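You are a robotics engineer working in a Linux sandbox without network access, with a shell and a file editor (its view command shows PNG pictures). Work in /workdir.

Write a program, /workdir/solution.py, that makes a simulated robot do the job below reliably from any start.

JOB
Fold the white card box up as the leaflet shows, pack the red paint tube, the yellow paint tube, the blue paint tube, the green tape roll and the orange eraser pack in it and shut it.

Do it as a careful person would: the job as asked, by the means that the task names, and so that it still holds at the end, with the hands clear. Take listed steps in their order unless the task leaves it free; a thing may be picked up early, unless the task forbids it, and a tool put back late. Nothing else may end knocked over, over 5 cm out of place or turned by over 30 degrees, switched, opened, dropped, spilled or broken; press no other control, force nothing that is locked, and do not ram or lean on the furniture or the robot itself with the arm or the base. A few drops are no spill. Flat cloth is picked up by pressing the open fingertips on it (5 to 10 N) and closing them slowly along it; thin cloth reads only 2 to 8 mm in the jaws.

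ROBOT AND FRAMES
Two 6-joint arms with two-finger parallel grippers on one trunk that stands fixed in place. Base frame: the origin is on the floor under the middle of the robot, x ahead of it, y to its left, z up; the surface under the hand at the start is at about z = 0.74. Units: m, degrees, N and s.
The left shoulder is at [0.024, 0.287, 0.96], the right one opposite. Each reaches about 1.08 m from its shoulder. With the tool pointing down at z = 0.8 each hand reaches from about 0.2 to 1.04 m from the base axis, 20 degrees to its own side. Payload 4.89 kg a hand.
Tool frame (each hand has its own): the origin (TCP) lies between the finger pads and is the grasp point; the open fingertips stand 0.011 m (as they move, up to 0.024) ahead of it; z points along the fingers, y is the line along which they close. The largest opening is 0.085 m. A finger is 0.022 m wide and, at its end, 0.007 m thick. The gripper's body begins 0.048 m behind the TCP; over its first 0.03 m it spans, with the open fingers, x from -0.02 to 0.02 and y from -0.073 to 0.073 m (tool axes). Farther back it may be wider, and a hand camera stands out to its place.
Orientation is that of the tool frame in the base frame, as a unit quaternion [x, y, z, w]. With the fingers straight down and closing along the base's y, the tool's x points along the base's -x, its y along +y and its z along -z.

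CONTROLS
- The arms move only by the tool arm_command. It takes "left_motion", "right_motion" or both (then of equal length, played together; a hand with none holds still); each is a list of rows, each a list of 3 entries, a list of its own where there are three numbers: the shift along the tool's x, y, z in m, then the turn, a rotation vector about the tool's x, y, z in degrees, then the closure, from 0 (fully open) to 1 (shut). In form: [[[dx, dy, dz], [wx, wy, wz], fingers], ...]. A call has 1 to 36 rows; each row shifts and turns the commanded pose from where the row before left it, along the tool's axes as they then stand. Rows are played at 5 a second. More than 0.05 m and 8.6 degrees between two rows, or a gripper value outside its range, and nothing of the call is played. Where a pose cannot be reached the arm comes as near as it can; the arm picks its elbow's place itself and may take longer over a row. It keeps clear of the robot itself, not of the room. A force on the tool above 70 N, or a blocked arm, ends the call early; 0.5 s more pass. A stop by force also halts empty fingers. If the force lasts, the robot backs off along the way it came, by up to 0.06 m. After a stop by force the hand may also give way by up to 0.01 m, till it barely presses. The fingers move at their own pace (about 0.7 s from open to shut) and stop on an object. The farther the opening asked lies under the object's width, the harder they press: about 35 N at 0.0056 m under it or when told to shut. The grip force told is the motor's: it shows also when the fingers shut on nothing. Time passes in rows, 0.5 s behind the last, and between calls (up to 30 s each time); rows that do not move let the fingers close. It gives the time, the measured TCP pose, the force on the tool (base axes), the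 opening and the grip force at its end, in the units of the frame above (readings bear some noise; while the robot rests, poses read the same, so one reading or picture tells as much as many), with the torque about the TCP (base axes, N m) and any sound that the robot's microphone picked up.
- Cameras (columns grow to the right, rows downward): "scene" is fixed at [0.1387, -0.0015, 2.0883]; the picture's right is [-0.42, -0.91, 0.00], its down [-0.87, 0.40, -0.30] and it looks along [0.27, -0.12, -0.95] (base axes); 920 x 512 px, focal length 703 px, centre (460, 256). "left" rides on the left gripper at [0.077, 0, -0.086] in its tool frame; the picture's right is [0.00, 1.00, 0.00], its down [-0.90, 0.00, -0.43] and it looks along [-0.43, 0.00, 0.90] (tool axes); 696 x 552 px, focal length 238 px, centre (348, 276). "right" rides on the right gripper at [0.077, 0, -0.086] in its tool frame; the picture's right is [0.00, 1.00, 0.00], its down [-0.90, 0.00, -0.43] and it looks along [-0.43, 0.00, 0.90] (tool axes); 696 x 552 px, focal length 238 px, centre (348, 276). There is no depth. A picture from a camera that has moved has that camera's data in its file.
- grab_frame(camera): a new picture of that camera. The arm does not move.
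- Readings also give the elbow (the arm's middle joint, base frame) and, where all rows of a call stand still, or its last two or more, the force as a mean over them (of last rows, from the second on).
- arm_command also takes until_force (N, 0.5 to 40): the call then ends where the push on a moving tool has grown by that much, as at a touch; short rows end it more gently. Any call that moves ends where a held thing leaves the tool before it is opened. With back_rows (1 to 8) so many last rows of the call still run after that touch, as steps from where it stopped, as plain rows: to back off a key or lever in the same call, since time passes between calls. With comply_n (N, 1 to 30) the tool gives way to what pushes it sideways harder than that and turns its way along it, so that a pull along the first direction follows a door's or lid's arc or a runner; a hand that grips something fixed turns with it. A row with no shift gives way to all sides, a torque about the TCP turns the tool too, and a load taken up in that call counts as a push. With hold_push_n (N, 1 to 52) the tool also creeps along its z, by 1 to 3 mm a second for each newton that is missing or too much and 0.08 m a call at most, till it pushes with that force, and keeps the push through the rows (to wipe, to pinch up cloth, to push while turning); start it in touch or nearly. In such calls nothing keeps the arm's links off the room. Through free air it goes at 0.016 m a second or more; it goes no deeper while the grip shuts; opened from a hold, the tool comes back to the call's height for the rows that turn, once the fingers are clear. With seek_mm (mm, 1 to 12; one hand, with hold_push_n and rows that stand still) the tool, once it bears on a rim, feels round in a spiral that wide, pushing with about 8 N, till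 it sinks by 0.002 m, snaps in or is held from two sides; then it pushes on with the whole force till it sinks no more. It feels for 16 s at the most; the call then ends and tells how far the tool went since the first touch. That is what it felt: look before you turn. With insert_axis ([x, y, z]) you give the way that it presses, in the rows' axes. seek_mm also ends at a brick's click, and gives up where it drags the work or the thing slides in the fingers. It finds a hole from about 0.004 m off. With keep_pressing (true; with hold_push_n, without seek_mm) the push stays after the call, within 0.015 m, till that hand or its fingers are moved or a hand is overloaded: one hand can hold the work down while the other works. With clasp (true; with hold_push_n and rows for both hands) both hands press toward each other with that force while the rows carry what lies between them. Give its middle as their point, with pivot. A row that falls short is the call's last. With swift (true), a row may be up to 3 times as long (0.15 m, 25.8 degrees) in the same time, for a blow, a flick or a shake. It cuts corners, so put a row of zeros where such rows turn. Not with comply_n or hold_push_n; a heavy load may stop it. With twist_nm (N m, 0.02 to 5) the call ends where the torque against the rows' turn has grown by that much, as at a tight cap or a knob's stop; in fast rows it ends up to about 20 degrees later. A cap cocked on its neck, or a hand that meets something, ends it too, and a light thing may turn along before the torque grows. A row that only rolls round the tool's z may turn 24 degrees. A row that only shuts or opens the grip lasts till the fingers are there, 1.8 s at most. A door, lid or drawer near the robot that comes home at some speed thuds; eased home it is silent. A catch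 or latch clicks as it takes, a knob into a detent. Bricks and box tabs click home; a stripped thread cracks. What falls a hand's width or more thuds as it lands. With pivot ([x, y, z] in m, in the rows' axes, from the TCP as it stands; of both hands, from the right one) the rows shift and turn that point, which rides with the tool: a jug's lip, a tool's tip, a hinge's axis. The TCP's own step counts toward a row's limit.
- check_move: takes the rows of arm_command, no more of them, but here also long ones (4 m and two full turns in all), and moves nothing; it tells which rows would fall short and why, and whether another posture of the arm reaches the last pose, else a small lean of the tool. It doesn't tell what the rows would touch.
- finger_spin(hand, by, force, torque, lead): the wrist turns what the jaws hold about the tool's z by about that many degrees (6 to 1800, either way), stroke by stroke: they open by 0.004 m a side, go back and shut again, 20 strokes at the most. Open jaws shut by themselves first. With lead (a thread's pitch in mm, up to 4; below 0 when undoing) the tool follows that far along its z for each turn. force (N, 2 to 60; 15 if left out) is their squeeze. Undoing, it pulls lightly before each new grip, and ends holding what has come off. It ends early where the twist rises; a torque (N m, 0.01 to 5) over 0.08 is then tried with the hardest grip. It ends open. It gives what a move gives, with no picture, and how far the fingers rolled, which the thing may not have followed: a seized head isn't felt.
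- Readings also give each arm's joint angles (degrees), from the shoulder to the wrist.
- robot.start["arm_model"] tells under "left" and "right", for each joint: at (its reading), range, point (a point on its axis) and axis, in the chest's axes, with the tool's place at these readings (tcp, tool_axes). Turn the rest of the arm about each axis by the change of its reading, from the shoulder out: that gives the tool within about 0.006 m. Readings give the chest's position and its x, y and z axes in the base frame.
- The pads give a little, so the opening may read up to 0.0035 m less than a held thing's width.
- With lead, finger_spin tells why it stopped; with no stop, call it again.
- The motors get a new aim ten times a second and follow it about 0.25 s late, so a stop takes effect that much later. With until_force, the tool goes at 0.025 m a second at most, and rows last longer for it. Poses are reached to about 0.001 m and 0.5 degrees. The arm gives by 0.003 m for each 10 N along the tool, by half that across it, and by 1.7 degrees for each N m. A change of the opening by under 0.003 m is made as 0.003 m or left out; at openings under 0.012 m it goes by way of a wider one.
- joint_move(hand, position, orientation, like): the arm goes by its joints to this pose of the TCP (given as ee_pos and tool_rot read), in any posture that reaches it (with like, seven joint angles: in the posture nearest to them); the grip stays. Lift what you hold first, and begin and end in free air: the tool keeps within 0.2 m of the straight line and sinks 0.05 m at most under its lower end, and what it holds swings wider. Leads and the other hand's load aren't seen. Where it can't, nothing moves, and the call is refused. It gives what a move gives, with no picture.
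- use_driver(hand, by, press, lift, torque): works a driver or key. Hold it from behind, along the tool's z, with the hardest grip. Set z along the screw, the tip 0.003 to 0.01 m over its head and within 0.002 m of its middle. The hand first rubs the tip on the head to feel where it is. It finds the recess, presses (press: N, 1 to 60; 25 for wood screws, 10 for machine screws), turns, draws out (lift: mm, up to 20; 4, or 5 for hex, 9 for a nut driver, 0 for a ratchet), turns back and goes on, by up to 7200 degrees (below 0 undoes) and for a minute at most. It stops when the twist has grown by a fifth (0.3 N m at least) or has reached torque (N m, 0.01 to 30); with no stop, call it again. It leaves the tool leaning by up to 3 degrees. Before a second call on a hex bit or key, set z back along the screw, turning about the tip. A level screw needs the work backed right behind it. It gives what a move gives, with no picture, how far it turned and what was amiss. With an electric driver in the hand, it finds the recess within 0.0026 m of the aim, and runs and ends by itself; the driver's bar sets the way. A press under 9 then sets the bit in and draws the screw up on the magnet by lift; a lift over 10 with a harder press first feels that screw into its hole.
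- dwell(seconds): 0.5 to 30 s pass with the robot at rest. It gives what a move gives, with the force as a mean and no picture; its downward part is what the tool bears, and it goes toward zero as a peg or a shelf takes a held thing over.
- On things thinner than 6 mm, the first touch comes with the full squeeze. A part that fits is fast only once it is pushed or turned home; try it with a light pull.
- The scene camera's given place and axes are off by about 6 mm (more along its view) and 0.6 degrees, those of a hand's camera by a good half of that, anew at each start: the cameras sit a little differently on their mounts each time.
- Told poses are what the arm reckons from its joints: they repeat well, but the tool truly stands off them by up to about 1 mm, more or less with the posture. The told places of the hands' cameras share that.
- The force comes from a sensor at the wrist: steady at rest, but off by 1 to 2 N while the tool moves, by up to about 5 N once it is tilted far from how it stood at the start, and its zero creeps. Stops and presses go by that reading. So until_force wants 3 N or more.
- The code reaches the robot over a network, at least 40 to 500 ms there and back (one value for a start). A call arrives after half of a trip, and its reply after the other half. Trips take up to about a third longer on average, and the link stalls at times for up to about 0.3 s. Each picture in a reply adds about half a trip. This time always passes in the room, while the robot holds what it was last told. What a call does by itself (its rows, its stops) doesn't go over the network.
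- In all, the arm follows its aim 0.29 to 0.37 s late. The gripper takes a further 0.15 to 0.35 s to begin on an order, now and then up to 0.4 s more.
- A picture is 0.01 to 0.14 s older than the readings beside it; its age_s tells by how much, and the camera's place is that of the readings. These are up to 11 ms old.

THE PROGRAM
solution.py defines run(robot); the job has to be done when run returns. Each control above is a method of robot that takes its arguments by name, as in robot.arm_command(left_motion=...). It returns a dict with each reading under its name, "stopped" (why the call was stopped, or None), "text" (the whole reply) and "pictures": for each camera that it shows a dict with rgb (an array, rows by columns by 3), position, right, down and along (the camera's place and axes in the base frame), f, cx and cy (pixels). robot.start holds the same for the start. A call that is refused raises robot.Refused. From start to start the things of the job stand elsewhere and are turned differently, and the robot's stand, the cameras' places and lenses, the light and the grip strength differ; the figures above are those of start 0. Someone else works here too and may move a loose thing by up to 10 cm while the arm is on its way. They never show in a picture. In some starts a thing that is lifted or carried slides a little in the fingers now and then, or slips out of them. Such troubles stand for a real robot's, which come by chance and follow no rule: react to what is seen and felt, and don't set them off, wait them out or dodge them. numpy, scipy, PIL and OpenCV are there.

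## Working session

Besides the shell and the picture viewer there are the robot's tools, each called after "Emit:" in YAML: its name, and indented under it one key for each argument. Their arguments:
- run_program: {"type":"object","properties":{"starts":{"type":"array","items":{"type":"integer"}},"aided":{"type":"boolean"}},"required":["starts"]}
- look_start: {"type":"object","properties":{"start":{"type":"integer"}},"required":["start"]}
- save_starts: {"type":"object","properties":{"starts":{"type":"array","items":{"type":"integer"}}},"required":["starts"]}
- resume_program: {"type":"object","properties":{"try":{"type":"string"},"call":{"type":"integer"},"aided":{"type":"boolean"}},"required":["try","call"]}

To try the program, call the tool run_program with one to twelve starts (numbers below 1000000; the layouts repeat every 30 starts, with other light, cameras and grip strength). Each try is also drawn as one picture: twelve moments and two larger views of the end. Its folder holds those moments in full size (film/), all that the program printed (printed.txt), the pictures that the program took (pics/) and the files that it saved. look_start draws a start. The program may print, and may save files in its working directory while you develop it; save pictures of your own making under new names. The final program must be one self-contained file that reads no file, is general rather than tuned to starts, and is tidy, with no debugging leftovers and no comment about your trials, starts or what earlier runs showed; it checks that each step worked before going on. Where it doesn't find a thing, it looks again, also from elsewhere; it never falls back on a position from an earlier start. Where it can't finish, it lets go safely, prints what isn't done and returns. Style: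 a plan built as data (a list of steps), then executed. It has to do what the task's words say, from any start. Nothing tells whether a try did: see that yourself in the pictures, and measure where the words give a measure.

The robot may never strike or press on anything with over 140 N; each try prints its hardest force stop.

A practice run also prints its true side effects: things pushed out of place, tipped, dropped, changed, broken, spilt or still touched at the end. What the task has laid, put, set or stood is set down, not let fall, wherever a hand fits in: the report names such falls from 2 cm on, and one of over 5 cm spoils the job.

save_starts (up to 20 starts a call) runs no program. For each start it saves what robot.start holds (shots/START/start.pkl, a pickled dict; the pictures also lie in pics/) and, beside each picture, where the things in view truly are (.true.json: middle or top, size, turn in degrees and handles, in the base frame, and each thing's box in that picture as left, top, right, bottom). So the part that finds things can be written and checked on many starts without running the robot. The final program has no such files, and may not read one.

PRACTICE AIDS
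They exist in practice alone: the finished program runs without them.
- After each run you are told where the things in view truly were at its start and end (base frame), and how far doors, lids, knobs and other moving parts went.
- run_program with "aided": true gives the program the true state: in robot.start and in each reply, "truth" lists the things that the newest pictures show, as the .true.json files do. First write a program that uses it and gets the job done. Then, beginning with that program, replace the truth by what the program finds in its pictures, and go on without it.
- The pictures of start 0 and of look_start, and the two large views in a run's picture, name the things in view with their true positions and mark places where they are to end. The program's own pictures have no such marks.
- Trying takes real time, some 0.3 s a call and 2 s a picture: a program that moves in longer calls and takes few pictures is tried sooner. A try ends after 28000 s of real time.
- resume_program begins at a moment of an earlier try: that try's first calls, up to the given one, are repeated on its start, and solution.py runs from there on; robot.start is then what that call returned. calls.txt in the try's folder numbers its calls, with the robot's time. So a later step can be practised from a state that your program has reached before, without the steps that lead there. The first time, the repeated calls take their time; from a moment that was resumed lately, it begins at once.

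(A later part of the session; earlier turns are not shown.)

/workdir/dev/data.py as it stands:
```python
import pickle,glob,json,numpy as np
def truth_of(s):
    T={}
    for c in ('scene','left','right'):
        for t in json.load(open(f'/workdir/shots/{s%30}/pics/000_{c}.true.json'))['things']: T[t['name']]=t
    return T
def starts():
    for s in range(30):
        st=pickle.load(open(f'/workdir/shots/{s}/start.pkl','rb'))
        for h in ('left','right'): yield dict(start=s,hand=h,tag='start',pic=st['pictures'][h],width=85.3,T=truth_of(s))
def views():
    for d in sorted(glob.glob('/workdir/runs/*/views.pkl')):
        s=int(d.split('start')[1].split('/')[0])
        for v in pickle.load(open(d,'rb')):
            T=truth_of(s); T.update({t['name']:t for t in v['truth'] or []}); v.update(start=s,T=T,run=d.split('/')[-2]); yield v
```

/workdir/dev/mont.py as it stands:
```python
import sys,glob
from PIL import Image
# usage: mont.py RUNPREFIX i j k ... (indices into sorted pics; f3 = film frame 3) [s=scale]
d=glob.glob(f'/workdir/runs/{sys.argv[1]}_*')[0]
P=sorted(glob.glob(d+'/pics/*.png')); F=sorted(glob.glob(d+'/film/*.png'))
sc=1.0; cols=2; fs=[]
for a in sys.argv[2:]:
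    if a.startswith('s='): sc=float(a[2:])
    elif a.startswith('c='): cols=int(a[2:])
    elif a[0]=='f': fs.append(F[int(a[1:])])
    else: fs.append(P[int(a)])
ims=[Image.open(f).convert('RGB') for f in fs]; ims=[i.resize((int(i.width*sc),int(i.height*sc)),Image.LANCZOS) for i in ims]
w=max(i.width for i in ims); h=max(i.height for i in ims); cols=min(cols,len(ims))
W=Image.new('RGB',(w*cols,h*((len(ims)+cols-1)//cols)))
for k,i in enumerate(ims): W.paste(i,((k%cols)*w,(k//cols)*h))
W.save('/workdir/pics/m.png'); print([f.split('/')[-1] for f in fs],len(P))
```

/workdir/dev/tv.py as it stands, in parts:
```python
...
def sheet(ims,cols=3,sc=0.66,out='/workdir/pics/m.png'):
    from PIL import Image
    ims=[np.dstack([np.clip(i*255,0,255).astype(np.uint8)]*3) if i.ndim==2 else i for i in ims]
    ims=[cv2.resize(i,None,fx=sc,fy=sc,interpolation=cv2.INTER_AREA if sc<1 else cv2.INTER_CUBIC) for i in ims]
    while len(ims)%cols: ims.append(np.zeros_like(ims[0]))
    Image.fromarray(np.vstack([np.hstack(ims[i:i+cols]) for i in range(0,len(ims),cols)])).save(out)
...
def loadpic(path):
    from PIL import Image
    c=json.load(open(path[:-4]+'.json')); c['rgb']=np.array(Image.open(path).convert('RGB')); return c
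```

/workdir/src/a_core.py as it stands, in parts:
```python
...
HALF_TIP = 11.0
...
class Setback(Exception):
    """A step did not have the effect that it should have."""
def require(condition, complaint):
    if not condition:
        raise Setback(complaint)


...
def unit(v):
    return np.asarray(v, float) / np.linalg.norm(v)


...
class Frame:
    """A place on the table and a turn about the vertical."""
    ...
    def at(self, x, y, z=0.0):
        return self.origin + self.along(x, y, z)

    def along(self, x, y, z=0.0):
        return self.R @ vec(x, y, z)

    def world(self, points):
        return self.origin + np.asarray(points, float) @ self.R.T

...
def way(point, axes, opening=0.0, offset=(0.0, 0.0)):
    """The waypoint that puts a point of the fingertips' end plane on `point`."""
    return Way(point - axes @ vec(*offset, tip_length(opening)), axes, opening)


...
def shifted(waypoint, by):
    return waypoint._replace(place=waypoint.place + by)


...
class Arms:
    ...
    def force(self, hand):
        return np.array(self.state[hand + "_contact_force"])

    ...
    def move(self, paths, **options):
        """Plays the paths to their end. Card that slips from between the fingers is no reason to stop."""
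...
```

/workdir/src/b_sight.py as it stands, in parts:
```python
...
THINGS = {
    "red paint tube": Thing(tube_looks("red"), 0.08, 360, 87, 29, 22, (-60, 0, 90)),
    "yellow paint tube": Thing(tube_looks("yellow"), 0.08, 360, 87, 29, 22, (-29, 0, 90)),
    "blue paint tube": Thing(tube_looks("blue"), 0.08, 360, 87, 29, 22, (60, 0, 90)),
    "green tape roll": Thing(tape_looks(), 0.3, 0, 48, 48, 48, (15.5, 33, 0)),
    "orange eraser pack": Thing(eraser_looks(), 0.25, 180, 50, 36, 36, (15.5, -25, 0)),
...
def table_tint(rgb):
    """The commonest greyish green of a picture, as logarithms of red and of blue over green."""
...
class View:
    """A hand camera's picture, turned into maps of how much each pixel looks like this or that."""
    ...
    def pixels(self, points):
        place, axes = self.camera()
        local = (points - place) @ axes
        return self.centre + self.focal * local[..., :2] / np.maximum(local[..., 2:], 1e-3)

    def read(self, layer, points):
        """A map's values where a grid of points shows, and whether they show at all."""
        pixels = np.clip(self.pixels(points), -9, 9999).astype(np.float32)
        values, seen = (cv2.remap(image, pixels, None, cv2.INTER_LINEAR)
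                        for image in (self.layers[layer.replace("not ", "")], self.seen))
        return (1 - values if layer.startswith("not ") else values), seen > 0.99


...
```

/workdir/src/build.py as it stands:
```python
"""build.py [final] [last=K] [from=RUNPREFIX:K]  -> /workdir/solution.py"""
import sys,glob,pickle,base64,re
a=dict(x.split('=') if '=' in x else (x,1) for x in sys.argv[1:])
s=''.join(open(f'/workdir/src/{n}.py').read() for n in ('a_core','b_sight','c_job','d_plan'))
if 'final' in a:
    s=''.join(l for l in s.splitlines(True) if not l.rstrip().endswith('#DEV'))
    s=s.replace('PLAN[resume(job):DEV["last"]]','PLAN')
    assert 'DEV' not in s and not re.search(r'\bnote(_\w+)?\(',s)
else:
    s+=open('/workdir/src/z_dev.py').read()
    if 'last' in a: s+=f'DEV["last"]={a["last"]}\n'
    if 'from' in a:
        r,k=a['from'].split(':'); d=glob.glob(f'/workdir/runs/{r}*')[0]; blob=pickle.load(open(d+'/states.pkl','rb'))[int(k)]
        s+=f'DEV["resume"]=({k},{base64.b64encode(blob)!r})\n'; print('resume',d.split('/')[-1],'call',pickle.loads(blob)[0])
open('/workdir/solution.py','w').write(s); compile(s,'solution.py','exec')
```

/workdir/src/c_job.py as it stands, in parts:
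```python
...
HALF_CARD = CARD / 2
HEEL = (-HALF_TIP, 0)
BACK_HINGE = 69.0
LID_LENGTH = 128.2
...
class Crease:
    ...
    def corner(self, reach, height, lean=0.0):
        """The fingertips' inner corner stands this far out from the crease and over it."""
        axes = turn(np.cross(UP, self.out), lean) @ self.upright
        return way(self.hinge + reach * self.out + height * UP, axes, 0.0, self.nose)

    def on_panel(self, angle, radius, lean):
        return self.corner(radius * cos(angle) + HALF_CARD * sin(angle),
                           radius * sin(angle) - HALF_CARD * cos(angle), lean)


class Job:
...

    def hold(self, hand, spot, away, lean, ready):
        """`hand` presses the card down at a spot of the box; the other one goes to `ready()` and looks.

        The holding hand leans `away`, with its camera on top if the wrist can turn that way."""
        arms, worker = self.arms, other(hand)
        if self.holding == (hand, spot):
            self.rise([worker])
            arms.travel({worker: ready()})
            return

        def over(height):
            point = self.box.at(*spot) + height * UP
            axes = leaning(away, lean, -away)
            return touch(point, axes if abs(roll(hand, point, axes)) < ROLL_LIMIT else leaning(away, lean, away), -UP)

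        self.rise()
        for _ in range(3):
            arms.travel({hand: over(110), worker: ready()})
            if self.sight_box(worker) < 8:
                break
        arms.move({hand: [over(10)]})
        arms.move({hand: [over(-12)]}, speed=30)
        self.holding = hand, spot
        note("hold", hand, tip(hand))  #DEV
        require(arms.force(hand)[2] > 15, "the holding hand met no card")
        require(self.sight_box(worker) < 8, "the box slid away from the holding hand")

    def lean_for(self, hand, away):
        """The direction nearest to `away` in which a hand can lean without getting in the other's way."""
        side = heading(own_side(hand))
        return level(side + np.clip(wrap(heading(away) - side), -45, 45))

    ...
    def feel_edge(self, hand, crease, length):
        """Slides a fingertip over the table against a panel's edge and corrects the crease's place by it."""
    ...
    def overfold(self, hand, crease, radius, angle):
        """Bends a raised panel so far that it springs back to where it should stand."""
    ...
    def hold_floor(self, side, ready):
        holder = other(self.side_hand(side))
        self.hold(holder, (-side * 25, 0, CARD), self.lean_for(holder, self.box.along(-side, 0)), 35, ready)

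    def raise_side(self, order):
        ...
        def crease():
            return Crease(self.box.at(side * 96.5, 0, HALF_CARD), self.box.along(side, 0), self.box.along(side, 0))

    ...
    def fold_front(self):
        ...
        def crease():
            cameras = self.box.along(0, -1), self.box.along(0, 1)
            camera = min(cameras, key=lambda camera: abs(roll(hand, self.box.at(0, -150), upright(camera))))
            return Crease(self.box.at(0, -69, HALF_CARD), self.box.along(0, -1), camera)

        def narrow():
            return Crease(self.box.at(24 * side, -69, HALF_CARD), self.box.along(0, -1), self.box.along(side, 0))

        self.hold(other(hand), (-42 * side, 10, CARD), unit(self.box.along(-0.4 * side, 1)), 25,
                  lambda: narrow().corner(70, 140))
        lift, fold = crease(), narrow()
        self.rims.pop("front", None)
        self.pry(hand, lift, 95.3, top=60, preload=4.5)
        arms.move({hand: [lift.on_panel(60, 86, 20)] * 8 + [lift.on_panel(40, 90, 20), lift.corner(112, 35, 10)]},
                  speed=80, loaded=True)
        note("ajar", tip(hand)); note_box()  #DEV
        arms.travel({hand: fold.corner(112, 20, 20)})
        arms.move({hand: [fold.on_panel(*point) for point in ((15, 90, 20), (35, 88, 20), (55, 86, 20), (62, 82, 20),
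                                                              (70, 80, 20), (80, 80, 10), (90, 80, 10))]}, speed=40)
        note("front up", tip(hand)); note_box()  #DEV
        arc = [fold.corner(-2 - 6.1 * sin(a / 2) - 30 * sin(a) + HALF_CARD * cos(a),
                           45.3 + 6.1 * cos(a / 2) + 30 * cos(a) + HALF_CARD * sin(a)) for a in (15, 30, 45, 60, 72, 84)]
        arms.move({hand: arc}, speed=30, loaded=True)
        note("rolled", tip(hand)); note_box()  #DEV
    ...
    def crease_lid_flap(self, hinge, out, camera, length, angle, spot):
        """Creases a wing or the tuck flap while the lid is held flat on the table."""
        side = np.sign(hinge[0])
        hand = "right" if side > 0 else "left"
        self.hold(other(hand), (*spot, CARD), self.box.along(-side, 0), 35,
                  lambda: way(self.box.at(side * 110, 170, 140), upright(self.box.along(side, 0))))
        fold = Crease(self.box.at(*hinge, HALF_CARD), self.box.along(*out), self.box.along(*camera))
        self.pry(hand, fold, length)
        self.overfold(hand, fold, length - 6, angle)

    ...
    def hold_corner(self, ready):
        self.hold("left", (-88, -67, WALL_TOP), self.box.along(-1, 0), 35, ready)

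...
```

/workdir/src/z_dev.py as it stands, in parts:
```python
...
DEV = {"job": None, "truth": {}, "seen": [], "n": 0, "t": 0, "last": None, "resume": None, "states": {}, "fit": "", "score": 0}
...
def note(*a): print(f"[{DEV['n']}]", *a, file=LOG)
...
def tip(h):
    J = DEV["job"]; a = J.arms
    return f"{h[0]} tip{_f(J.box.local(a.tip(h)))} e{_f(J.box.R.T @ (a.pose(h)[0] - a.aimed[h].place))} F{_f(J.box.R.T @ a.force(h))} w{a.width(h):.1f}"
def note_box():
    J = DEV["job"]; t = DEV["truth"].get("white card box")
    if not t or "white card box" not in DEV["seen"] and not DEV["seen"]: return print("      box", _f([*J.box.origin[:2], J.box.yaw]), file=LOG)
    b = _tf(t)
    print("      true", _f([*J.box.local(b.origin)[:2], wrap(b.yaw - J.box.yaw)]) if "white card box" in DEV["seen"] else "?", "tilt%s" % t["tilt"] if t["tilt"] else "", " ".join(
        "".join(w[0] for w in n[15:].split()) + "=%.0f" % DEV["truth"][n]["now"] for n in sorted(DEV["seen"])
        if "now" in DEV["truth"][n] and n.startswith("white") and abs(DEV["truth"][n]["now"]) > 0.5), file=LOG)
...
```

```bash
cd /workdir && ls runs | tr '\n' ' '; echo; head -c 3500 runs/018*/printed.txt; grep -n "def pry" -A22 runs/018*/solution.py; grep -n "def front" -A14 runs/018*/solution.py
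```

```text
003_start2 004_start8 005_start8 006_start8 007_start8 008_start8 009_start8 010_start8 011_start8 012_start8 013_start8 014_start8 015_start8 016_start8 017_start8 018_start8 019_start8 020_start8 021_start8 022_start8 023_start8 024_start8 025_start8 026_start8 027_start8 028_start8 029_start8 030_start8 031_start8 032_start8 033_start8 034_start8 035_start8 036_start8 037_start8 038_start8 039_start8 040_start8 041_start1 041_start13 041_start22 041_start25 041_start38 041_start68 042_start10 042_start11 042_start16 042_start21 042_start29 042_start9 043_start8 044_start8 
[1] t=132 l tip(-15.7 -0.8 101.6) e(-0.4 -0.1 -8.7) F(0.4 0.2 0.1) w0.0 | r tip(73.4 -89.6 106.1) e(0.0 -0.2 0.0) F(0.1 0.0 -0.3) w0.0  
[2] t=135 l tip(-37.9 1.1 16.0) e(0.3 0.5 -0.7) F(-0.8 0.9 -0.2) w0.0 | r tip(24.4 -177.5 101.9) e(0.4 -0.6 0.4) F(0.3 0.8 -0.6) w0.0  
[3] t=136 l tip(-38.1 1.3 7.2) e(0.2 0.6 8.6) F(-2.8 -5.2 20.4) w0.0  
   (5)  box [0.534, -0.016, 0.741] -93.0 0 lbe=94 lfe=89 ls=83 rbe=95 rfe=90
[6] t=138 r tip(23.8 -176.8 6.8) e(-0.2 0.6 -0.7) F(0.3 0.2 0.1) w0.0  
[7] t=141 r tip(23.8 -168.2 8.1) e(-0.3 -1.0 0.2) F(1.0 -2.2 -1.0) w0.0  
   (7) first box [0.535, -0.016, 0.741] -93.0 0 fw=4 iw=1 lbe=94 lfe=89 ls=83 rbe=95 rfe=90 wt=2
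[8] t=142 r tip(24.3 -176.2 3.4) e(0.3 -1.0 0.9) F(0.3 0.3 -0.3) w0.0  
   (8) ajar box [0.535, -0.016, 0.741] -93.0 0 fw=1 iw=1 lbe=94 lfe=89 ls=83 rbe=95 rfe=90 wt=1
[9] t=147 r tip(23.7 -137.7 65.2) e(-0.2 0.3 -0.7) F(-0.5 -1.8 -1.3) w0.0  
   (9) second box [0.535, -0.016, 0.741] -93.0 0 fw=40 iw=7 lbe=94 lfe=89 ls=83 rbe=95 rfe=90 wt=8
[10] t=148 r tip(23.3 -126.5 69.8) e(-0.6 -0.2 1.2) F(2.4 -5.9 3.9) w0.0  
   (10) 55 box [0.535, -0.016, 0.741] -93.0 0 fw=45 iw=9 lbe=94 lfe=89 ls=83 rbe=95 rfe=90 wt=10
[11] t=149 r tip(23.4 -116.4 73.5) e(-0.6 -0.8 2.7) F(0.4 -7.1 7.2) w0.0  
   (11) 62 box [0.535, -0.016, 0.741] -93.0 0 fw=45 iw=14 lbe=94 lfe=89 ls=83 rbe=95 rfe=90 wt=20
[12] t=150 r tip(23.3 -104.9 75.3) e(-0.7 -0.4 1.6) F(1.5 -4.7 4.5) w0.0  
   (12) 70 box [0.535, -0.016, 0.741] -93.0 0 fw=45 iw=14 lbe=94 lfe=89 ls=83 rbe=95 rfe=90 wt=34
[13] t=152 r tip(23.4 -90.7 79.7) e(-0.6 0.6 0.9) F(0.1 -3.4 2.3) w0.0  
   (13) 80 box [0.535, -0.016, 0.741] -93.0 0 fw=54 iw=12 lbe=94 lfe=89 ls=83 rbe=95 rfe=90 wt=39
[14] t=153 r tip(23.1 -77.1 81.0) e(-0.8 0.4 0.7) F(-0.3 -3.1 3.0) w0.0  
   (14) 90 box [0.535, -0.016, 0.741] -93.0 0 fw=64 iw=12 lbe=94 lfe=89 ls=83 rbe=95 rfe=90 wt=39
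   (16)  box [0.535, -0.016, 0.741] -93.0 0 fw=64 iw=12 lbe=94 lfe=89 ls=83 rbe=95 rfe=90 wt=39
[17] t=154 r tip(23.3 -66.7 82.4) e(-0.6 0.2 0.2) F(-1.7 -2.1 2.2) w0.0  
   (17) 15 box [0.535, -0.016, 0.741] -93.0 0 fw=72 iw=10 lbe=94 lfe=89 ls=83 rbe=95 rfe=90 wt=38
[18] t=156 r tip(23.4 -57.8 80.5) e(-0.5 1.0 1.1) F(0.7 -1.5 2.9) w0.0  
   (18) 30 box [0.535, -0.016, 0.741] -93.0 0 fw=78 iw=10 lbe=94 lfe=89 ls=83 rfe=90 rs=83 wt=39
[19] t=157 r tip(23.6 -50.6 74.8) e(-0.3 1.0 0.1) F(0.3 -1.3 3.4) w0.0  
   (19) 45 box [0.535, -0.016, 0.741] -93.0 0 fw=84 iw=10 lbe=94 lfe=89 ls=83 rfe=90 rs=83 wt=42
[20] t=158 r tip(24.1 -44.9 69.2) e(0.2 0.8 0.8) F(0.6 -2.3 3.7) w0.0  
   (20) 60 box [0.535, -0.016, 0.741] -93.0 0 fw=91 iw=9 lbe=94 lfe=94 ls=84 rfe=94 rs=83 wt=42
[21] t=159 r tip(23.7 -41.4 63.2) e(-0.2 0.9 0.8) F(0.6 -0.9 5.7) w0.0  
   (21) 72 box [0.535, -0.016, 0.741] -93.0 0 fw=91 iw=11 lbe=94 lfe=96 ls=84 rfe=96 rs=84 wt=52
[22] t=160 r tip(23.9 -38.8 57.1) e(-0.0 1.4 1.1) F(0.4 0.3 4.8) w0.0  
   (22) 84 box [0.535, -0.016, 0.741] -93.0 0 fw=91 iw=11 lbe=94 lfe=98 ls=85 rfe=98 rs=85 wt=63
   (24)  box [0.535, -0.016, 0.741] -93.0 0 fw=91 iw=11 lbe=94 lfe=98 ls=85 rfe=98 rs=85 wt=64
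[25] t=163 r tip(23.7 -56.7 56.6) e(-0.3 1.5 0.6) F(2.4 0.9 4.7) w36.0  
   (27) open box [0.535, -0.016, 0.741] -93.0 0 fw=90 iw=10 lbe=94 lfe=97 ls=85 rfe=97 rs=85 wt=68
[28] t=165 r tip(23.7 -56.7 46.1) e(-0.3 1.5 1.1) F(1.4 1.5 4.7) w36.0  
   (28) 45 box [0.535, -0.016, 0.741] -93.0 0 fw=88 iw=10 lbe=94 lfe=95 ls=89 rfe=95 rs=89 wt=87
[29] t=166 r tip(23.7 -56.3 37.2) e(-0.2 1.9 2.2) F(1.7 0.4 7.8) w36.0  
   (29)230:    def pry(self, hand, crease, length, top=45, preload=3.0):
231-        """Raises a flat panel by its edge: a small lift leaves it ajar, a second one gets under it."""
232-        arms = self.arms
233-        radius = length - preload
234-        engage = [crease.corner(length + 5, 2), crease.corner(length + 4, -2), crease.corner(radius, -2)]
235-        arms.move({hand: [crease.corner(length + 6, 60), crease.corner(length + 6, 6)]})
236-        first = np.degrees(9.0 / length)
237-        arc = [crease.on_panel(a, radius, a) for a in np.linspace(0, first, 5)[1:]]
238-        arms.move({hand: engage + arc}, speed=20)
239-        show(arms, "first")  #DEV
240-        arms.move({hand: arc[-2::-1] + [crease.corner(length + 4, 1)]}, speed=25, loaded=True)
241-        show(arms, "ajar")  #DEV
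242-        arc = [crease.on_panel(a, radius, min(a, 20)) for a in np.arange(3, top + 1, 3)]
243-        arms.move({hand: engage[1:] + arc}, speed=25)
244-        show(arms, "second")  #DEV
245-
246-    def overfold(self, hand, crease, radius, angle, seconds=6):
247-        arms = self.arms
248-        arc = [crease.on_panel(a, radius, np.clip(160 - a, 0, 20)) for a in np.linspace(70, angle, 12)]
249-        arms.move({hand: arc}, speed=40, loaded=True)
250-        show(arms, "reached"); devlog(arms, [hand], True)  #DEV
251-        arms.wait(seconds)
252-        devlog(arms, [hand], True)  #DEV
297:    def front(self):
298-        arms, box = self.arms, self.box
299-        hand, x = "right", 24
300-        crease = Crease(box.at(x, -69, HALF_CARD), box.along(0, -1), box.along(1, 0))
301-        self.hold(other(hand), (-42, 10), crease.corner(101, 100), (-0.4, 1), 25)
302-        snap(self.arms)  #DEV
303-        self.pry(hand, crease, 95.3, top=48, preload=4.0)
304-        for a, r in ((55, 86), (62, 82), (70, 80), (80, 80), (90, 80)):
305-            arms.move({hand: [crease.on_panel(a, r, 20 if a < 80 else 10)]}, speed=40, loaded=True)
306-            show(arms, a)  #DEV
307-        snap(self.arms)  #DEV
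308-        self.roll_over(hand, crease, x)
309-
310-    def roll_over(self, hand, crease, x):
311-        arms, box = self.arms, self.box
```

```bash
cd /workdir && python3 - <<'E'
p='src/c_job.py'; s=open(p).read()
old=s[s.index('    def pry(self'):s.index('    def overfold(')]
new='''    def lift_edge(self, hand, crease, length, preload):
        """Presses a fingertip against a flat panel's edge and lifts it by friction. Tells whether it met the edge."""
        if not self.feel_edge(hand, crease, length):
            return False
        arc = [crease.on_panel(angle, length - preload, angle / 3) for angle in np.linspace(0, 28, 7)[1:]]
        self.arms.move({hand: [crease.corner(length - preload, -2)] * 2 + arc}, speed=20, loaded=True)
        note("first", tip(hand)); note_box()  #DEV
        return True

    def pry(self, hand, crease, length):
        """Raises a flat panel by its edge: a first lift leaves it ajar, a second one gets under it."""
        arms = self.arms
        if self.lift_edge(hand, crease, length, 6.5):
            arms.move({hand: [crease.on_panel(28, length + 4, 9), crease.corner(length + 5, 1)]}, speed=30, loaded=True)
        arc = [crease.on_panel(angle, length - 4, min(angle, 20)) for angle in range(3, 46, 3)]
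        arms.move({hand: [crease.corner(length + 3, -2)] + [crease.corner(length - 4, -2)] * 2 + arc}, speed=25)
        note("second", tip(hand)); note_box()  #DEV

'''
s=s.replace(old,new)
old=s[s.index('        self.pry(hand, lift, 95.3'):s.index('        note("ajar"')]
new='''        self.lift_edge(hand, lift, 95.3, 4.5)
        for point in ((33, 88, 18), (40, 86, 25), (50, 84, 25), (60, 84, 20)):
            arms.move({hand: [lift.on_panel(*point)]}, speed=30, loaded=True)
            note(point, tip(hand)); note_box()  #DEV
        arms.move({hand: [lift.on_panel(60, 84, 20)] * 8 + [lift.on_panel(40, 90, 20), lift.corner(112, 35, 10)]},
                  speed=80, loaded=True)
'''
s=s.replace(old,new)
open(p,'w').write(s)
E
python3 src/build.py from=043:11
```

```text
resume 043_start8 call 84
```

Emit:
resume_program:
  try: "043_start8"
  call: 84
  aided: true

```text
start 8: the program ran to its end; ended at 254 s after 31 calls; force stops 0; side effects: kit box is still touched; picture: runs/045_start8/film.png
truly, at the start (base frame, m): white card box middle [0.532, -0.016, 0.741], turned -93.0 degrees; red paint tube middle [0.536, 0.268, 0.75], turned 150.0 degrees; white card box inside top [0.533, -0.016, 0.743], turned -93.0 degrees; yellow paint tube middle [0.399, 0.303, 0.75], turned -117.0 degrees; blue paint tube middle [0.766, 0.25, 0.75], turned 175.0 degrees; green tape roll middle [0.626, -0.249, 0.749], turned -163.0 degrees; orange eraser pack middle [0.704, -0.205, 0.749], turned 163.0 degrees; brass post bar middle [0.642, 0.412, 0.778], turned -90.0 degrees; leather washer middle [0.585, 0.412, 0.758], turned 90.0 degrees; white card box right lid wing middle [0.707, -0.134, 0.741], turned to 0.0 degrees (shut 90.0, open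 0.0); white card box right back ear middle [0.617, -0.14, 0.741], turned to 0.0 degrees (shut 90.0, open 0.0); leather washer middle [0.535, 0.412, 0.758], turned 90.0 degrees; fittings board middle [0.545, 0.412, 0.749], turned -90.0 degrees; white card box left back ear middle [0.629, 0.098, 0.741], turned to 0.0 degrees (shut 90.0, open 0.0); brass thumb nut middle [0.485, 0.412, 0.754], turned 90.0 degrees; white card box left side middle [0.538, 0.103, 0.741], turned to 0.0 degrees (shut 90.0, open 0.0)
truly, at the end (base frame, m): white card box middle [0.55, -0.017, 0.741], turned -93.0 degrees; red paint tube middle [0.536, 0.268, 0.75], turned 150.0 degrees; white card box inside top [0.551, -0.017, 0.743], turned -93.0 degrees; yellow paint tube middle [0.399, 0.303, 0.75], turned -117.0 degrees; blue paint tube middle [0.766, 0.25, 0.75], turned 175.0 degrees; green tape roll middle [0.626, -0.249, 0.749], turned -163.0 degrees; orange eraser pack middle [0.704, -0.205, 0.749], turned 163.0 degrees; white card box right side middle [0.544, -0.116, 0.764], turned to 82.8 degrees (shut 90.0, open 0.0); white card box right back ear middle [0.609, -0.095, 0.767], turned to 94.0 degrees (shut 90.0, open 0.0); white card box right front ear middle [0.479, -0.084, 0.767], turned to 88.4 degrees (shut 90.0, open 0.0); white card box back wall middle [0.641, -0.022, 0.741], turned to 0.0 degrees (shut 90.0, open 0.0); white card box left front ear middle [0.488, 0.058, 0.767], turned to 89.8 degrees (shut 90.0, open 0.0); white card box front wall middle [0.458, -0.011, 0.742], turned to 0.5 degrees (shut 90.0, open 0.0); white card box left back ear middle [0.618, 0.053, 0.767], turned to 94.5 degrees (shut 90.0, open 0.0); white card box wall top middle [0.432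, -0.01, 0.742], turned to -0.4 degrees (shut 90.0, open 0.0); white card box left side middle [0.556, 0.082, 0.764], turned to 83.4 degrees (shut 90.0, open 0.0)
truly, parts that move: white card box right lid wing turns from 90 (shut) to 0 (open) degrees: 0 at the start, 0 to 0 on the way, 0 at the end; white card box right back ear turns from 90 (shut) to 0 (open) degrees: 0 at the start, 0 to 94 on the way, 94 at the end; white card box left back ear turns from 90 (shut) to 0 (open) degrees: 0 at the start, 0 to 94.6 on the way, 94.5 at the end; white card box left side turns from 90 (shut) to 0 (open) degrees: 0 at the start, 0 to 83.4 on the way, 83.4 at the end; white card box right front ear turns from 90 (shut) to 0 (open) degrees: 88.4 at the start, 88.4 to 88.4 on the way, 88.4 at the end; white card box left front ear turns from 90 (shut) to 0 (open) degrees: 89.8 at the start, 89.8 to 89.8 on the way, 89.8 at the end; white card box front wall turns from 90 (shut) to 0 (open) degrees: 0 at the start, 0 to 0.5 on the way, 0.5 at the end; white card box back wall turns from 90 (shut) to 0 (open) degrees: 0 at the start, 0 to 0 on the way, 0 at the end
fold and lock the front wall failed: the tabs did not click into their slots
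```

```bash
cd /workdir && cat runs/045*/log.txt | cut -c1-170
```

```text
== 11 fold and lock the front wall @call 84 t=188
[88] sight left n55/59 eig15 bare0.00 bloat0.32 rms0.22
      true (0.6 -1.6 -0.4)  lbe=95 lfe=90 rbe=94 rfe=88 rs=83
[90] hold right r tip(38.1 0.8 6.9) e(-0.1 0.1 11.2) F(2.9 -7.7 30.4) w0.0
[92] sight left n42/59 eig12 bare0.00 bloat0.40 rms0.27
      true (0.5 -1.5 -0.4)  lbe=95 lfe=90 ls=83 rbe=94 rfe=88 rs=83
[94] feel 3.5 l tip(0.1 -174.2 0.3) e(0.0 -2.2 0.8) F(-0.9 -9.9 3.6) w0.0
[94] hinge [ -0.  -67.7   1.5]
[95] first l tip(-0.0 -158.8 41.3) e(-0.2 0.6 0.3) F(0.1 -0.5 -0.3) w0.0
      true (0.3 2.5 -0.4)  iw=-1 lbe=95 lfe=90 rbe=94 rfe=88 rs=83
[96] (33, 88, 18) l tip(-0.9 -151.9 45.3) e(-0.9 1.0 0.5) F(0.1 -0.6 0.0) w0.0
      true (0.3 2.5 -0.4)  iw=-1 lbe=95 lfe=90 rbe=94 rfe=88 rs=83
[97] (40, 86, 25) l tip(-0.5 -143.6 50.7) e(-0.6 0.8 -0.3) F(0.3 -0.4 0.3) w0.0
      true (0.3 2.5 -0.4)  iw=-1 lbe=95 lfe=90 rbe=94 rfe=88 rs=83
[98] (50, 84, 25) l tip(-0.3 -131.7 60.4) e(-0.4 1.1 0.1) F(0.4 -0.5 -0.2) w0.0
      true (0.3 2.5 -0.4)  iw=-1 lbe=95 lfe=90 rbe=94 rfe=88 rs=83
[99] (60, 84, 20) l tip(-0.6 -120.6 70.2) e(-0.7 0.7 0.4) F(0.0 -0.6 -0.5) w0.0
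      true (0.3 2.5 -0.4)  iw=-1 lbe=95 lfe=90 rbe=94 rfe=88 rs=83
[100] ajar l tip(-0.4 -189.5 34.6) e(-0.6 1.0 -0.0) F(0.6 0.1 -0.5) w0.0
      true (0.3 2.5 -0.4)  iw=-1 lbe=95 lfe=90 rbe=94 rfe=88 rs=83
[102] front up l tip(-24.4 -77.1 81.0) e(-0.4 0.0 0.6) F(0.3 -0.3 0.1) w0.0
      true (0.3 2.5 -0.4)  iw=-1 lbe=95 lfe=90 rbe=94 rfe=88 rs=83
[103] rolled l tip(-24.3 -39.8 56.8) e(-0.4 0.1 0.8) F(-0.1 -0.9 1.3) w0.0
      true (0.3 2.5 -0.4)  lbe=95 lfe=90 ls=83 rbe=94 rfe=88 rs=83
[104] straddled l tip(-24.1 -56.0 12.3) e(-0.2 -0.5 0.3) F(-0.0 0.1 -0.1) w30.1
      true (0.3 2.5 -0.4)  iw=-1 lfe=90 ls=83 rbe=94 rfe=88 rs=83
[105] closing l tip(-24.6 -57.9 12.2) e(-0.7 -0.3 0.2) F(0.3 0.3 -0.2) w25.9
      true (0.3 2.5 -0.4)  iw=-1 lfe=90 ls=83 rbe=94 rfe=88 rs=83
[106] closing l tip(-24.6 -59.6 13.3) e(-0.8 -0.1 -0.2) F(-0.3 0.1 0.0) w22.0
      true (0.3 2.5 -0.4)  iw=-1 lfe=90 ls=83 rbe=94 rfe=88 rs=83
[107] closing l tip(-24.1 -61.0 15.9) e(-0.2 0.5 0.4) F(-0.3 0.5 -0.3) w17.8
      true (0.3 2.5 -0.4)  iw=-1 lfe=90 ls=83 rbe=94 rfe=88 rs=83
[108] closing l tip(-24.0 -62.8 17.0) e(-0.1 0.2 0.1) F(-0.1 0.1 -0.9) w14.7
      true (0.3 2.5 -0.4)  iw=-1 lfe=90 ls=83 rbe=94 rfe=88 rs=83
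[109] closing l tip(-24.4 -64.6 18.1) e(-0.5 -0.1 0.1) F(-0.3 0.6 0.0) w11.9
      true (0.3 2.5 -0.4)  iw=-1 lfe=90 ls=83 rbe=94 rfe=88 rs=83
[110] closing l tip(-23.9 -65.9 17.4) e(0.0 0.1 -0.6) F(-0.2 0.2 -0.1) w8.8
      true (0.3 2.5 -0.4)  iw=-1 lfe=90 ls=83 rbe=94 rfe=88 rs=83
[111] pushed l tip(-23.7 -65.9 6.7) e(0.3 0.2 -0.3) F(-0.7 -0.0 -0.1) w5.9
      true (0.3 2.5 -0.4)  iw=-1 lfe=90 ls=83 rbe=94 rfe=88 rs=83
[113] pressed l tip(-24.4 -65.2 41.5) e(-0.3 -0.1 0.5) F(-0.7 -0.6 0.2) w0.0
      true (0.3 2.5 -0.4)  iw=-1 lfe=90 ls=83 rbe=94 rfe=88 rs=83
[114] pressed l tip(-24.1 -65.5 38.0) e(-0.1 -0.4 0.0) F(0.0 -0.4 0.2) w0.0
      true (0.3 2.5 -0.4)  iw=-1 lfe=90 ls=83 rbe=94 rfe=88 rs=83
[115] FAILED the tabs did not click into their slots
```

```bash
cd /workdir && python3 - <<'E'
p='src/c_job.py'; s=open(p).read()
s=s.replace('''    def hold(self, hand, spot, away, lean, ready):
        """`hand` presses the card down at a spot of the box; the other one goes to `ready()` and looks.

        The holding hand leans `away`, with its camera on top if the wrist can turn that way."""
''','''    def hold(self, hand, spot, away, lean, brace, ready):
        """`hand` presses the card down at a spot of the box; the other one goes to `ready()` and looks.

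        The holding hand leans `away`, with its camera on top if the wrist can turn that way, and
        pushes sideways with the force `brace`, against what the other hand is going to do."""
''')
s=s.replace('''        self.holding = hand, spot
        note("hold", hand, tip(hand))  #DEV
        require(arms.force(hand)[2] > 15, "the holding hand met no card")
''','''        self.holding = hand, spot
        require(arms.force(hand)[2] > 15, "the holding hand met no card")
        arms.move({hand: [shifted(arms.aimed[hand], (arms.force(hand) + brace) * (1, 1, 0) / ARM_STIFFNESS)]}, loaded=True)
        note("hold", hand, tip(hand))  #DEV
''')
s=s.replace("HEEL = (-HALF_TIP, 0)\n","ARM_STIFFNESS = 3.0\n")
s=s.replace("self.lean_for(holder, self.box.along(-side, 0)), 35, ready)","self.lean_for(holder, self.box.along(-side, 0)), 35,\n                  self.box.along(5 * side, 0), ready)")
s=s.replace("unit(self.box.along(-0.4 * side, 1)), 25,\n","unit(self.box.along(-0.4 * side, 1)), 25, self.box.along(0, -5),\n")
s=s.replace("self.box.along(-side, 0), 35,\n                  lambda: way(self.box.at(side * 110","self.box.along(-side, 0), 35, 5 * self.box.along(*out),\n                  lambda: way(self.box.at(side * 110")
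s=s.replace("self.box.along(-1, 0), 35, ready)","self.box.along(-1, 0), 35, self.box.along(0, 0), ready)")
old=s[s.index('    def lift_edge(self'):s.index('    def pry(self')]
new='''    def lift_edge(self, hand, crease, length, preloads):
        """Presses a fingertip against a flat panel's edge and lifts it by friction. Tells whether it met the edge."""
        for _ in range(3):
            if not self.feel_edge(hand, crease, length):
                return False
            radii = length - np.linspace(*preloads, 7)
            arc = [crease.on_panel(angle, radius, angle / 3) for angle, radius in zip(np.linspace(0, 28, 7), radii)]
            self.arms.move({hand: [crease.corner(radii[0], -2)] * 2 + arc[1:]}, speed=20, loaded=True)
            note("first", tip(hand)); note_box()  #DEV
            if self.arms.force(hand) @ crease.out > 2.5:
                return True
        raise Setback("the edge slips off the finger")

'''
s=s.replace(old,new)
s=s.replace("self.lift_edge(hand, crease, length, 6.5)","self.lift_edge(hand, crease, length, (6.5, 6.5))")
s=s.replace("self.lift_edge(hand, lift, 95.3, 4.5)","self.lift_edge(hand, lift, 95.3, (4, 9))")
s=s.replace("((33, 88, 18), (40, 86, 25), (50, 84, 25), (60, 84, 20))","((33, 85, 18), (40, 84, 25), (50, 84, 25), (60, 84, 20))")
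open(p,'w').write(s)
E
python3 src/build.py from=043:11
```

```text
resume 043_start8 call 84
```

Emit:
resume_program:
  try: "043_start8"
  call: 84
  aided: true

```text
start 8: the program ran to its end; ended at 305 s after 64 calls; force stops 0; side effects: none; picture: runs/046_start8/film.png
truly, at the start (base frame, m): white card box middle [0.532, -0.016, 0.741], turned -93.0 degrees; red paint tube middle [0.536, 0.268, 0.75], turned 150.0 degrees; white card box inside top [0.533, -0.016, 0.743], turned -93.0 degrees; yellow paint tube middle [0.399, 0.303, 0.75], turned -117.0 degrees; blue paint tube middle [0.766, 0.25, 0.75], turned 175.0 degrees; green tape roll middle [0.626, -0.249, 0.749], turned -163.0 degrees; orange eraser pack middle [0.704, -0.205, 0.749], turned 163.0 degrees; brass post bar middle [0.642, 0.412, 0.778], turned -90.0 degrees; leather washer middle [0.585, 0.412, 0.758], turned 90.0 degrees; white card box right lid wing middle [0.707, -0.134, 0.741], turned to 0.0 degrees (shut 90.0, open 0.0); white card box right back ear middle [0.617, -0.14, 0.741], turned to 0.0 degrees (shut 90.0, open 0.0); leather washer middle [0.535, 0.412, 0.758], turned 90.0 degrees; fittings board middle [0.545, 0.412, 0.749], turned -90.0 degrees; white card box left back ear middle [0.629, 0.098, 0.741], turned to 0.0 degrees (shut 90.0, open 0.0); brass thumb nut middle [0.485, 0.412, 0.754], turned 90.0 degrees; white card box left side middle [0.538, 0.103, 0.741], turned to 0.0 degrees (shut 90.0, open 0.0)
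truly, at the end (base frame, m): white card box middle [0.545, -0.017, 0.741], turned -93.0 degrees; red paint tube middle [0.556, 0.05, 0.753], turned 177.0 degrees; white card box inside top [0.547, -0.017, 0.743], turned -93.0 degrees; yellow paint tube middle [0.552, 0.012, 0.753], turned 177.0 degrees; blue paint tube middle [0.766, 0.25, 0.75], turned 175.0 degrees; green tape roll middle [0.626, -0.249, 0.749], turned -163.0 degrees; orange eraser pack middle [0.704, -0.205, 0.749], turned 163.0 degrees; white card box wall top middle [0.479, -0.014, 0.787], turned to 84.5 degrees (shut 90.0, open 0.0); white card box left side middle [0.55, 0.079, 0.764], turned to 90.7 degrees (shut 90.0, open 0.0); white card box inner wall middle [0.483, -0.014, 0.765], turned to 94.6 degrees (shut 90.0, open 0.0); white card box left back ear middle [0.613, 0.05, 0.764], turned to 94.5 degrees (shut 90.0, open 0.0); white card box front wall middle [0.476, -0.013, 0.764], turned to 89.4 degrees (shut 90.0, open 0.0); white card box right back ear middle [0.605, -0.092, 0.764], turned to 94.0 degrees (shut 90.0, open 0.0); white card box back wall middle [0.637, -0.022, 0.742], turned to 0.0 degrees (shut 90.0, open 0.0); white card box right side middle [0.54, -0.113, 0.764], turned to 90.4 degrees (shut 90.0, open 0.0); white card box lid middle [0.723, -0.027, 0.742], turned to -0.0 degrees (shut 90.0, open 0.0)
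truly, parts that move: white card box right lid wing turns from 90 (shut) to 0 (open) degrees: 0 at the start, 0 to 0 on the way, 0 at the end; white card box right back ear turns from 90 (shut) to 0 (open) degrees: 0 at the start, 0 to 94 on the way, 94 at the end; white card box left back ear turns from 90 (shut) to 0 (open) degrees: 0 at the start, 0 to 94.6 on the way, 94.5 at the end; white card box left side turns from 90 (shut) to 0 (open) degrees: 0 at the start, 0 to 90.7 on the way, 90.7 at the end; white card box right front ear turns from 90 (shut) to 0 (open) degrees: 88.4 at the start, 88.4 to 97.2 on the way, 89.6 at the end; white card box left front ear turns from 90 (shut) to 0 (open) degrees: 89.8 at the start, 89.5 to 97.2 on the way, 89.6 at the end; white card box front wall turns from 90 (shut) to 0 (open) degrees: 0 at the start, 0 to 90.5 on the way, 89.4 at the end; white card box back wall turns from 90 (shut) to 0 (open) degrees: 0 at the start, 0 to 0 on the way, 0 at the end
pack the yellow paint tube failed: the yellow paint tube is not where it was put
```

```bash
cd /workdir && cat runs/046*/log.txt | cut -c1-170 | sed 's/lbe=9. //; s/rbe=9. //' | head -90
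```

```text
== 11 fold and lock the front wall @call 84 t=188
[88] sight left n55/59 eig15 bare0.00 bloat0.32 rms0.22
      true (0.6 -1.6 -0.4)  lfe=90 rfe=88 rs=83
[91] hold right r tip(38.1 1.0 6.8) e(-0.9 4.2 11.2) F(-0.3 2.4 27.3) w0.0
[93] sight left n42/59 eig12 bare0.00 bloat0.29 rms0.23
      true (0.7 -1.7 -0.4)  lfe=90 ls=83 rfe=88 rs=83
[95] feel 3.5 l tip(0.1 -175.9 0.3) e(0.1 -3.9 0.8) F(0.3 -14.2 5.4) w0.0
[95] hinge [  0.  -69.4   1.5]
[96] first l tip(-0.5 -158.3 38.6) e(-0.5 -1.3 -0.3) F(-0.4 -6.8 2.5) w0.0
      true (0.6 -0.7 -1.4)  fw=6 iw=15 lfe=90 rfe=88 rs=83 wt=30
[97] (33, 85, 18) l tip(-0.5 -153.3 43.3) e(-0.4 -1.3 0.1) F(-0.4 -5.8 1.4) w0.0
      true (0.6 -0.7 -1.4)  fw=9 iw=14 lfe=90 rfe=88 rs=83 wt=33
[98] (40, 84, 25) l tip(-0.3 -145.6 49.6) e(-0.4 -1.0 -0.1) F(0.2 -5.3 1.1) w0.0
      true (0.6 -0.7 -1.4)  fw=14 iw=14 lfe=90 rfe=88 rs=83 wt=38
[99] (50, 84, 25) l tip(-0.2 -135.3 59.7) e(-0.3 -0.8 -0.6) F(0.8 -4.5 1.0) w0.0
      true (0.6 -0.7 -1.4)  fw=23 iw=12 lfe=90 rfe=88 rs=83 wt=40
[100] (60, 84, 20) l tip(0.0 -123.5 69.5) e(0.1 -0.6 -0.3) F(0.8 -3.3 -0.3) w0.0
      true (0.6 -0.7 -1.4)  fw=33 iw=11 lfe=90 rfe=88 rs=83 wt=41
[101] ajar l tip(0.0 -191.0 34.5) e(-0.0 1.0 -0.1) F(-0.4 0.5 -0.1) w0.0
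      true (0.6 -0.7 -1.4)  fw=14 iw=1 lfe=90 rfe=88 rs=83 wt=20
[103] front up l tip(-24.1 -78.0 80.7) e(-0.2 -0.9 0.3) F(-0.1 -2.9 2.8) w0.0
      true (0.6 -0.7 -1.4)  fw=61 iw=10 lfe=90 rfe=88 rs=83 wt=45
[104] rolled l tip(-24.2 -39.7 57.4) e(-0.1 0.2 1.4) F(0.1 0.8 5.2) w0.0
      true (0.6 -0.7 -1.4)  fw=90 iw=11 lfe=97 ls=85 rfe=97 rs=85 wt=64
[105] straddled l tip(-24.3 -55.3 13.0) e(-0.3 0.1 0.9) F(0.5 -0.2 4.7) w30.8
      true (0.6 -0.7 -1.4)  fw=89 iw=50 lfe=90 ls=91 rfe=90 rs=90 wt=98
[106] closing l tip(-24.2 -57.4 11.9) e(-0.2 -0.0 -0.2) F(-2.1 2.3 1.1) w26.9
      true (0.6 -0.7 -1.4)  fw=89 iw=56 lfe=90 ls=91 rfe=90 rs=90 wt=98
[107] closing l tip(-24.3 -59.3 11.9) e(-0.2 0.3 -1.7) F(1.0 1.1 -3.1) w23.4
      true (0.6 -0.7 -1.4)  fw=89 iw=61 lfe=90 ls=91 rfe=90 rs=90 wt=97
[108] closing l tip(-23.8 -60.6 13.2) e(0.2 0.7 -2.5) F(0.4 3.1 -6.6) w22.0
      true (0.7 -1.7 -0.4)  fw=89 iw=66 lfe=90 ls=91 rfe=90 rs=90 wt=94
[109] closing l tip(-23.7 -62.6 13.7) e(0.3 0.2 -3.4) F(1.4 4.2 -9.3) w19.2
      true (0.7 -1.7 -0.4)  fw=88 iw=80 lfe=90 ls=91 rfe=90 rs=90 wt=85
[110] closing l tip(-23.9 -64.3 14.2) e(0.1 0.1 -3.9) F(2.3 2.8 -9.9) w16.1
      true (0.7 -1.7 -0.4)  fw=89 iw=94 lfe=90 ls=91 rfe=90 rs=90 wt=76
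[111] closing l tip(-23.9 -66.0 14.5) e(0.1 0.1 -3.5) F(0.4 2.7 -8.8) w12.9
      true (0.7 -1.7 -0.4)  fw=89 iw=104 lfe=90 ls=91 rfe=90 rs=90 wt=70
[112] pushed l tip(-23.9 -67.2 14.0) e(0.1 -1.1 7.0) F(-2.0 -6.6 15.9) w9.5
      true (0.7 -1.7 -0.4)  fw=90 iw=104 lfe=90 ls=91 rfe=90 rs=90 wt=77
[114] !!  heard: click, click
[114] pressed l tip(-24.3 -63.8 48.1) e(-0.3 1.0 7.1) F(-3.1 -0.3 17.5) w0.0
      true (0.7 -1.7 -0.4)  fw=90 iw=95 lfe=90 ls=91 rfe=90 rs=90 wt=84
== 12 pack the red paint tube @call 115 t=254
       red 120 (532.6 270.5 150.0) 0.34 true (-4.2 0.4 0.0) z0 tilt0
       red 55 (531.6 270.5 152.0) 0.33 true (-5.0 0.1 -2.0) z0 tilt0
[125] gripped l tip(-286.5 -29.0 2.1) e(0.0 0.0 0.2) F(-0.3 0.6 0.5) w22.7 17.9
       red  (531.6 270.5 152.0) 0.33 true (-4.6 -0.8 -2.0) z0 tilt0
[126] lifted l tip(-286.5 -29.1 66.1) e(0.0 -0.1 -0.8) F(-0.3 -0.0 -0.9) w22.7 None
       red  (531.6 270.5 152.0) 0.33 true (-4.6 -0.8 -2.0) z64 tilt0
[127] carried l tip(-60.1 -0.3 73.4) e(-0.1 -0.3 0.2) F(-0.6 -0.3 -0.7) w22.7 None
       red  (550.4 43.5 357.4) 0.33 true (4.6 0.7 177.6) z71 tilt0
[128] down l tip(-60.3 0.1 6.9) e(-0.3 0.1 0.7) F(-0.8 0.2 0.0) w22.7 None
       red  (550.4 43.5 357.4) 0.33 true (4.6 0.7 177.6) z4 tilt0
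       red put (554.4 44.5 176.0) 0.20 true (-0.6 0.5 -1.0) z3 tilt0
== 13 pack the yellow paint tube @call 132 t=279
       yel 120 (398.6 302.5 244.0) 0.23 true (-0.6 0.1 -1.0) z0 tilt0
       yel 55 (397.6 300.5 244.0) 0.26 true (-2.9 0.1 -1.0) z0 tilt0
[141] gripped l tip(-309.7 -164.3 1.7) e(-0.1 -0.0 0.2) F(-0.5 -0.6 0.6) w22.4 16.8
       yel  (397.6 300.5 244.0) 0.26 true (-2.9 0.1 -1.0) z0 tilt0
[142] lifted l tip(-309.5 -164.7 66.8) e(0.1 -0.4 0.3) F(-0.1 0.6 -0.9) w22.4 None
       yel  (397.6 300.5 244.0) 0.26 true (-2.4 -0.8 -1.0) z65 tilt0
[143] carried l tip(-29.1 -0.4 71.5) e(-0.1 -0.5 -1.7) F(-0.7 -0.4 -0.5) w22.4 None
       yel  (549.0 12.6 357.4) 0.26 true (3.0 0.6 179.6) z69 tilt0
[144] down l tip(-28.8 0.1 6.9) e(0.2 0.2 0.7) F(-0.2 -0.0 0.0) w22.4 None
       yel  (549.0 12.6 357.4) 0.26 true (3.0 -0.4 179.6) z5 tilt0
       yel put None 0.04 true 
[148] FAILED the yellow paint tube is not where it was put
```

```bash
cd /workdir && ls runs/046*/pics | grep png | tr '\n' ' '; python3 dev/mont.py 046 -6 -5 -4 -3 -2 -1 s=0.7 c=3
```

```text
113_left.png 119_left.png 149_left.png 152_left.png 164_left.png 167_left.png 170_left.png 181_left.png ['149_left.png', '152_left.png', '164_left.png', '167_left.png', '170_left.png', '181_left.png'] 8
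```

View /workdir/pics/m.png

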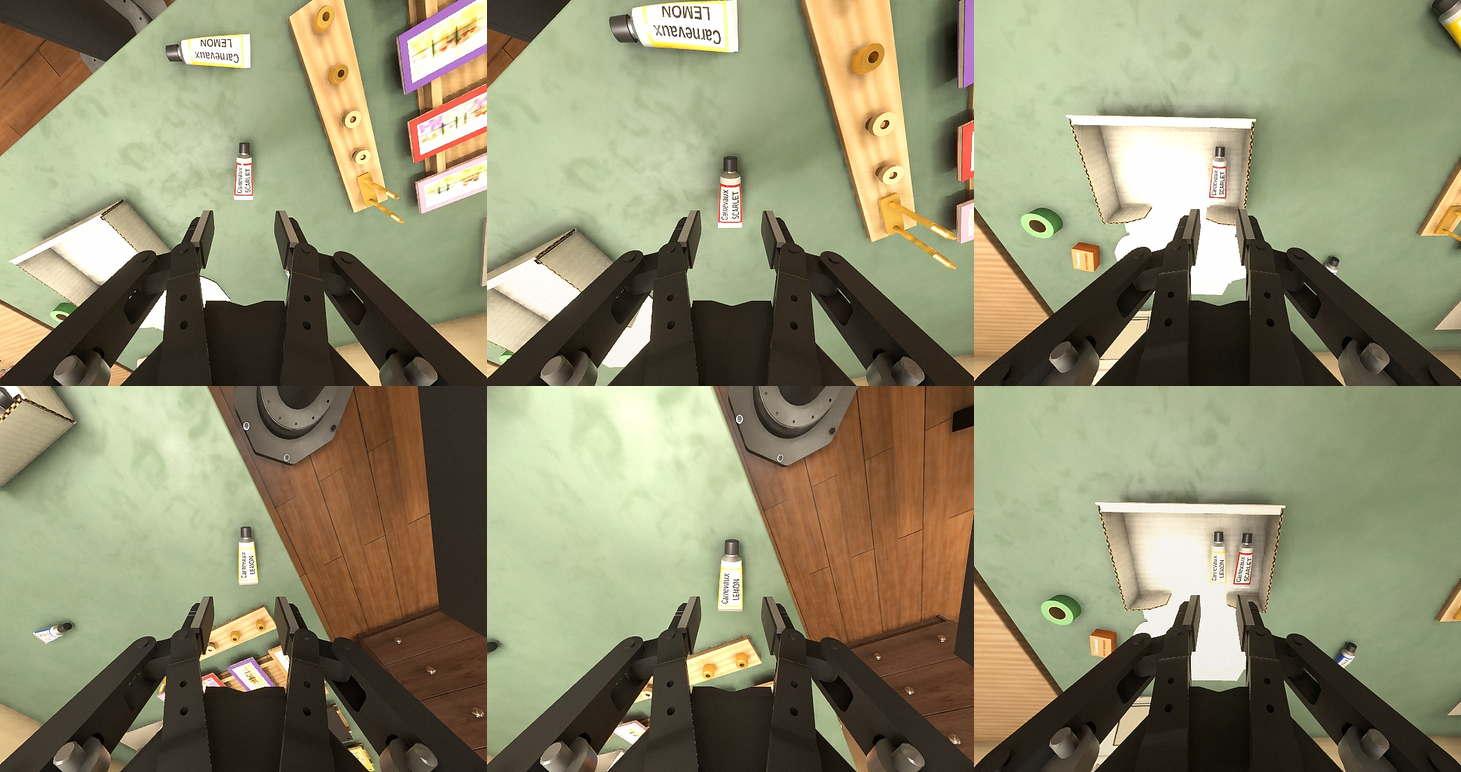

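```bash
cd /workdir && cat > /tmp/t11.py <<'E'
exec(open('/workdir/dev/tv.py').read())
m=np.array([0.15, 0.2, -0.64, -1.36, 2.57, -2.0])
tint=table_tint(loadpic(glob.glob('runs/043*/pics/002_left.png')[0])['rgb'])
ims=[]
for n,name,tr,w in (('181','yellow paint tube',(552,12,177),29),('164','red paint tube',(556,48,177),29),('170','yellow paint tube',(399,303,-117),49),('152','red paint tube',(536,268,150),49)):
    p=loadpic(glob.glob(f'runs/046*/pics/{n}_left.png')[0]); v=View(p,w,tint,m); F=Frame([*tr[:2],740],tr[2])
    print(n,[(l,round(float(v.read(l,F.world(np.c_[pts,np.full(len(pts),h)])[None])[0].mean()),2)) for l,pts,h in THINGS[name].looks[0]])
    g=F.world(np.dstack([*np.meshgrid(np.arange(-60,60,.3),np.arange(-30,30,.3)),np.full((200,400),12)]))
    px=v.pixels(g).astype(np.float32); im=cv2.remap(p['rgb'],px,None,cv2.INTER_LINEAR)
    ims+=[im,cv2.remap(v.layers[name.split()[0]],px,None,cv2.INTER_LINEAR),cv2.remap(v.layers['dark'],px,None,cv2.INTER_LINEAR)]
    print(im[100+np.array([-45,-38,-34,-30,0,30,34,38,45]),200].tolist())
sheet(ims,3,1.0)
E
python3 /tmp/t11.py
```

```text
181 [('yellow', 0.08), ('not yellow', 0.97), ('not table', 0.96), ('dark', 0.74), ('ground', 0.92), ('ground', 0.89), ('ground', 0.88)]
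[[209, 194, 170], [204, 183, 129], [230, 209, 141], [254, 242, 199], [246, 243, 236], [241, 235, 173], [247, 238, 172], [229, 218, 178], [237, 227, 202]]
164 [('red', 0.06), ('not red', 0.92), ('not table', 1.0), ('dark', 0.71), ('ground', 0.83), ('ground', 1.0), ('ground', 0.92)]
[[202, 189, 165], [181, 169, 148], [175, 164, 143], [176, 164, 144], [255, 255, 255], [218, 214, 199], [196, 192, 183], [253, 253, 253], [250, 245, 229]]
170 [('yellow', 0.31), ('not yellow', 1.0), ('not table', 0.97), ('dark', 0.91), ('ground', 1.0), ('ground', 1.0), ('ground', 1.0)]
[[116, 123, 93], [230, 229, 123], [250, 249, 163], [248, 247, 225], [255, 254, 255], [255, 255, 238], [253, 252, 159], [245, 238, 131], [146, 154, 120]]
152 [('red', 0.29), ('not red', 0.94), ('not table', 1.0), ('dark', 0.97), ('ground', 1.0), ('ground', 1.0), ('ground', 1.0)]
[[127, 130, 101], [188, 98, 68], [255, 243, 219], [220, 208, 186], [255, 255, 252], [255, 253, 243], [206, 101, 81], [199, 140, 111], [144, 152, 123]]
```

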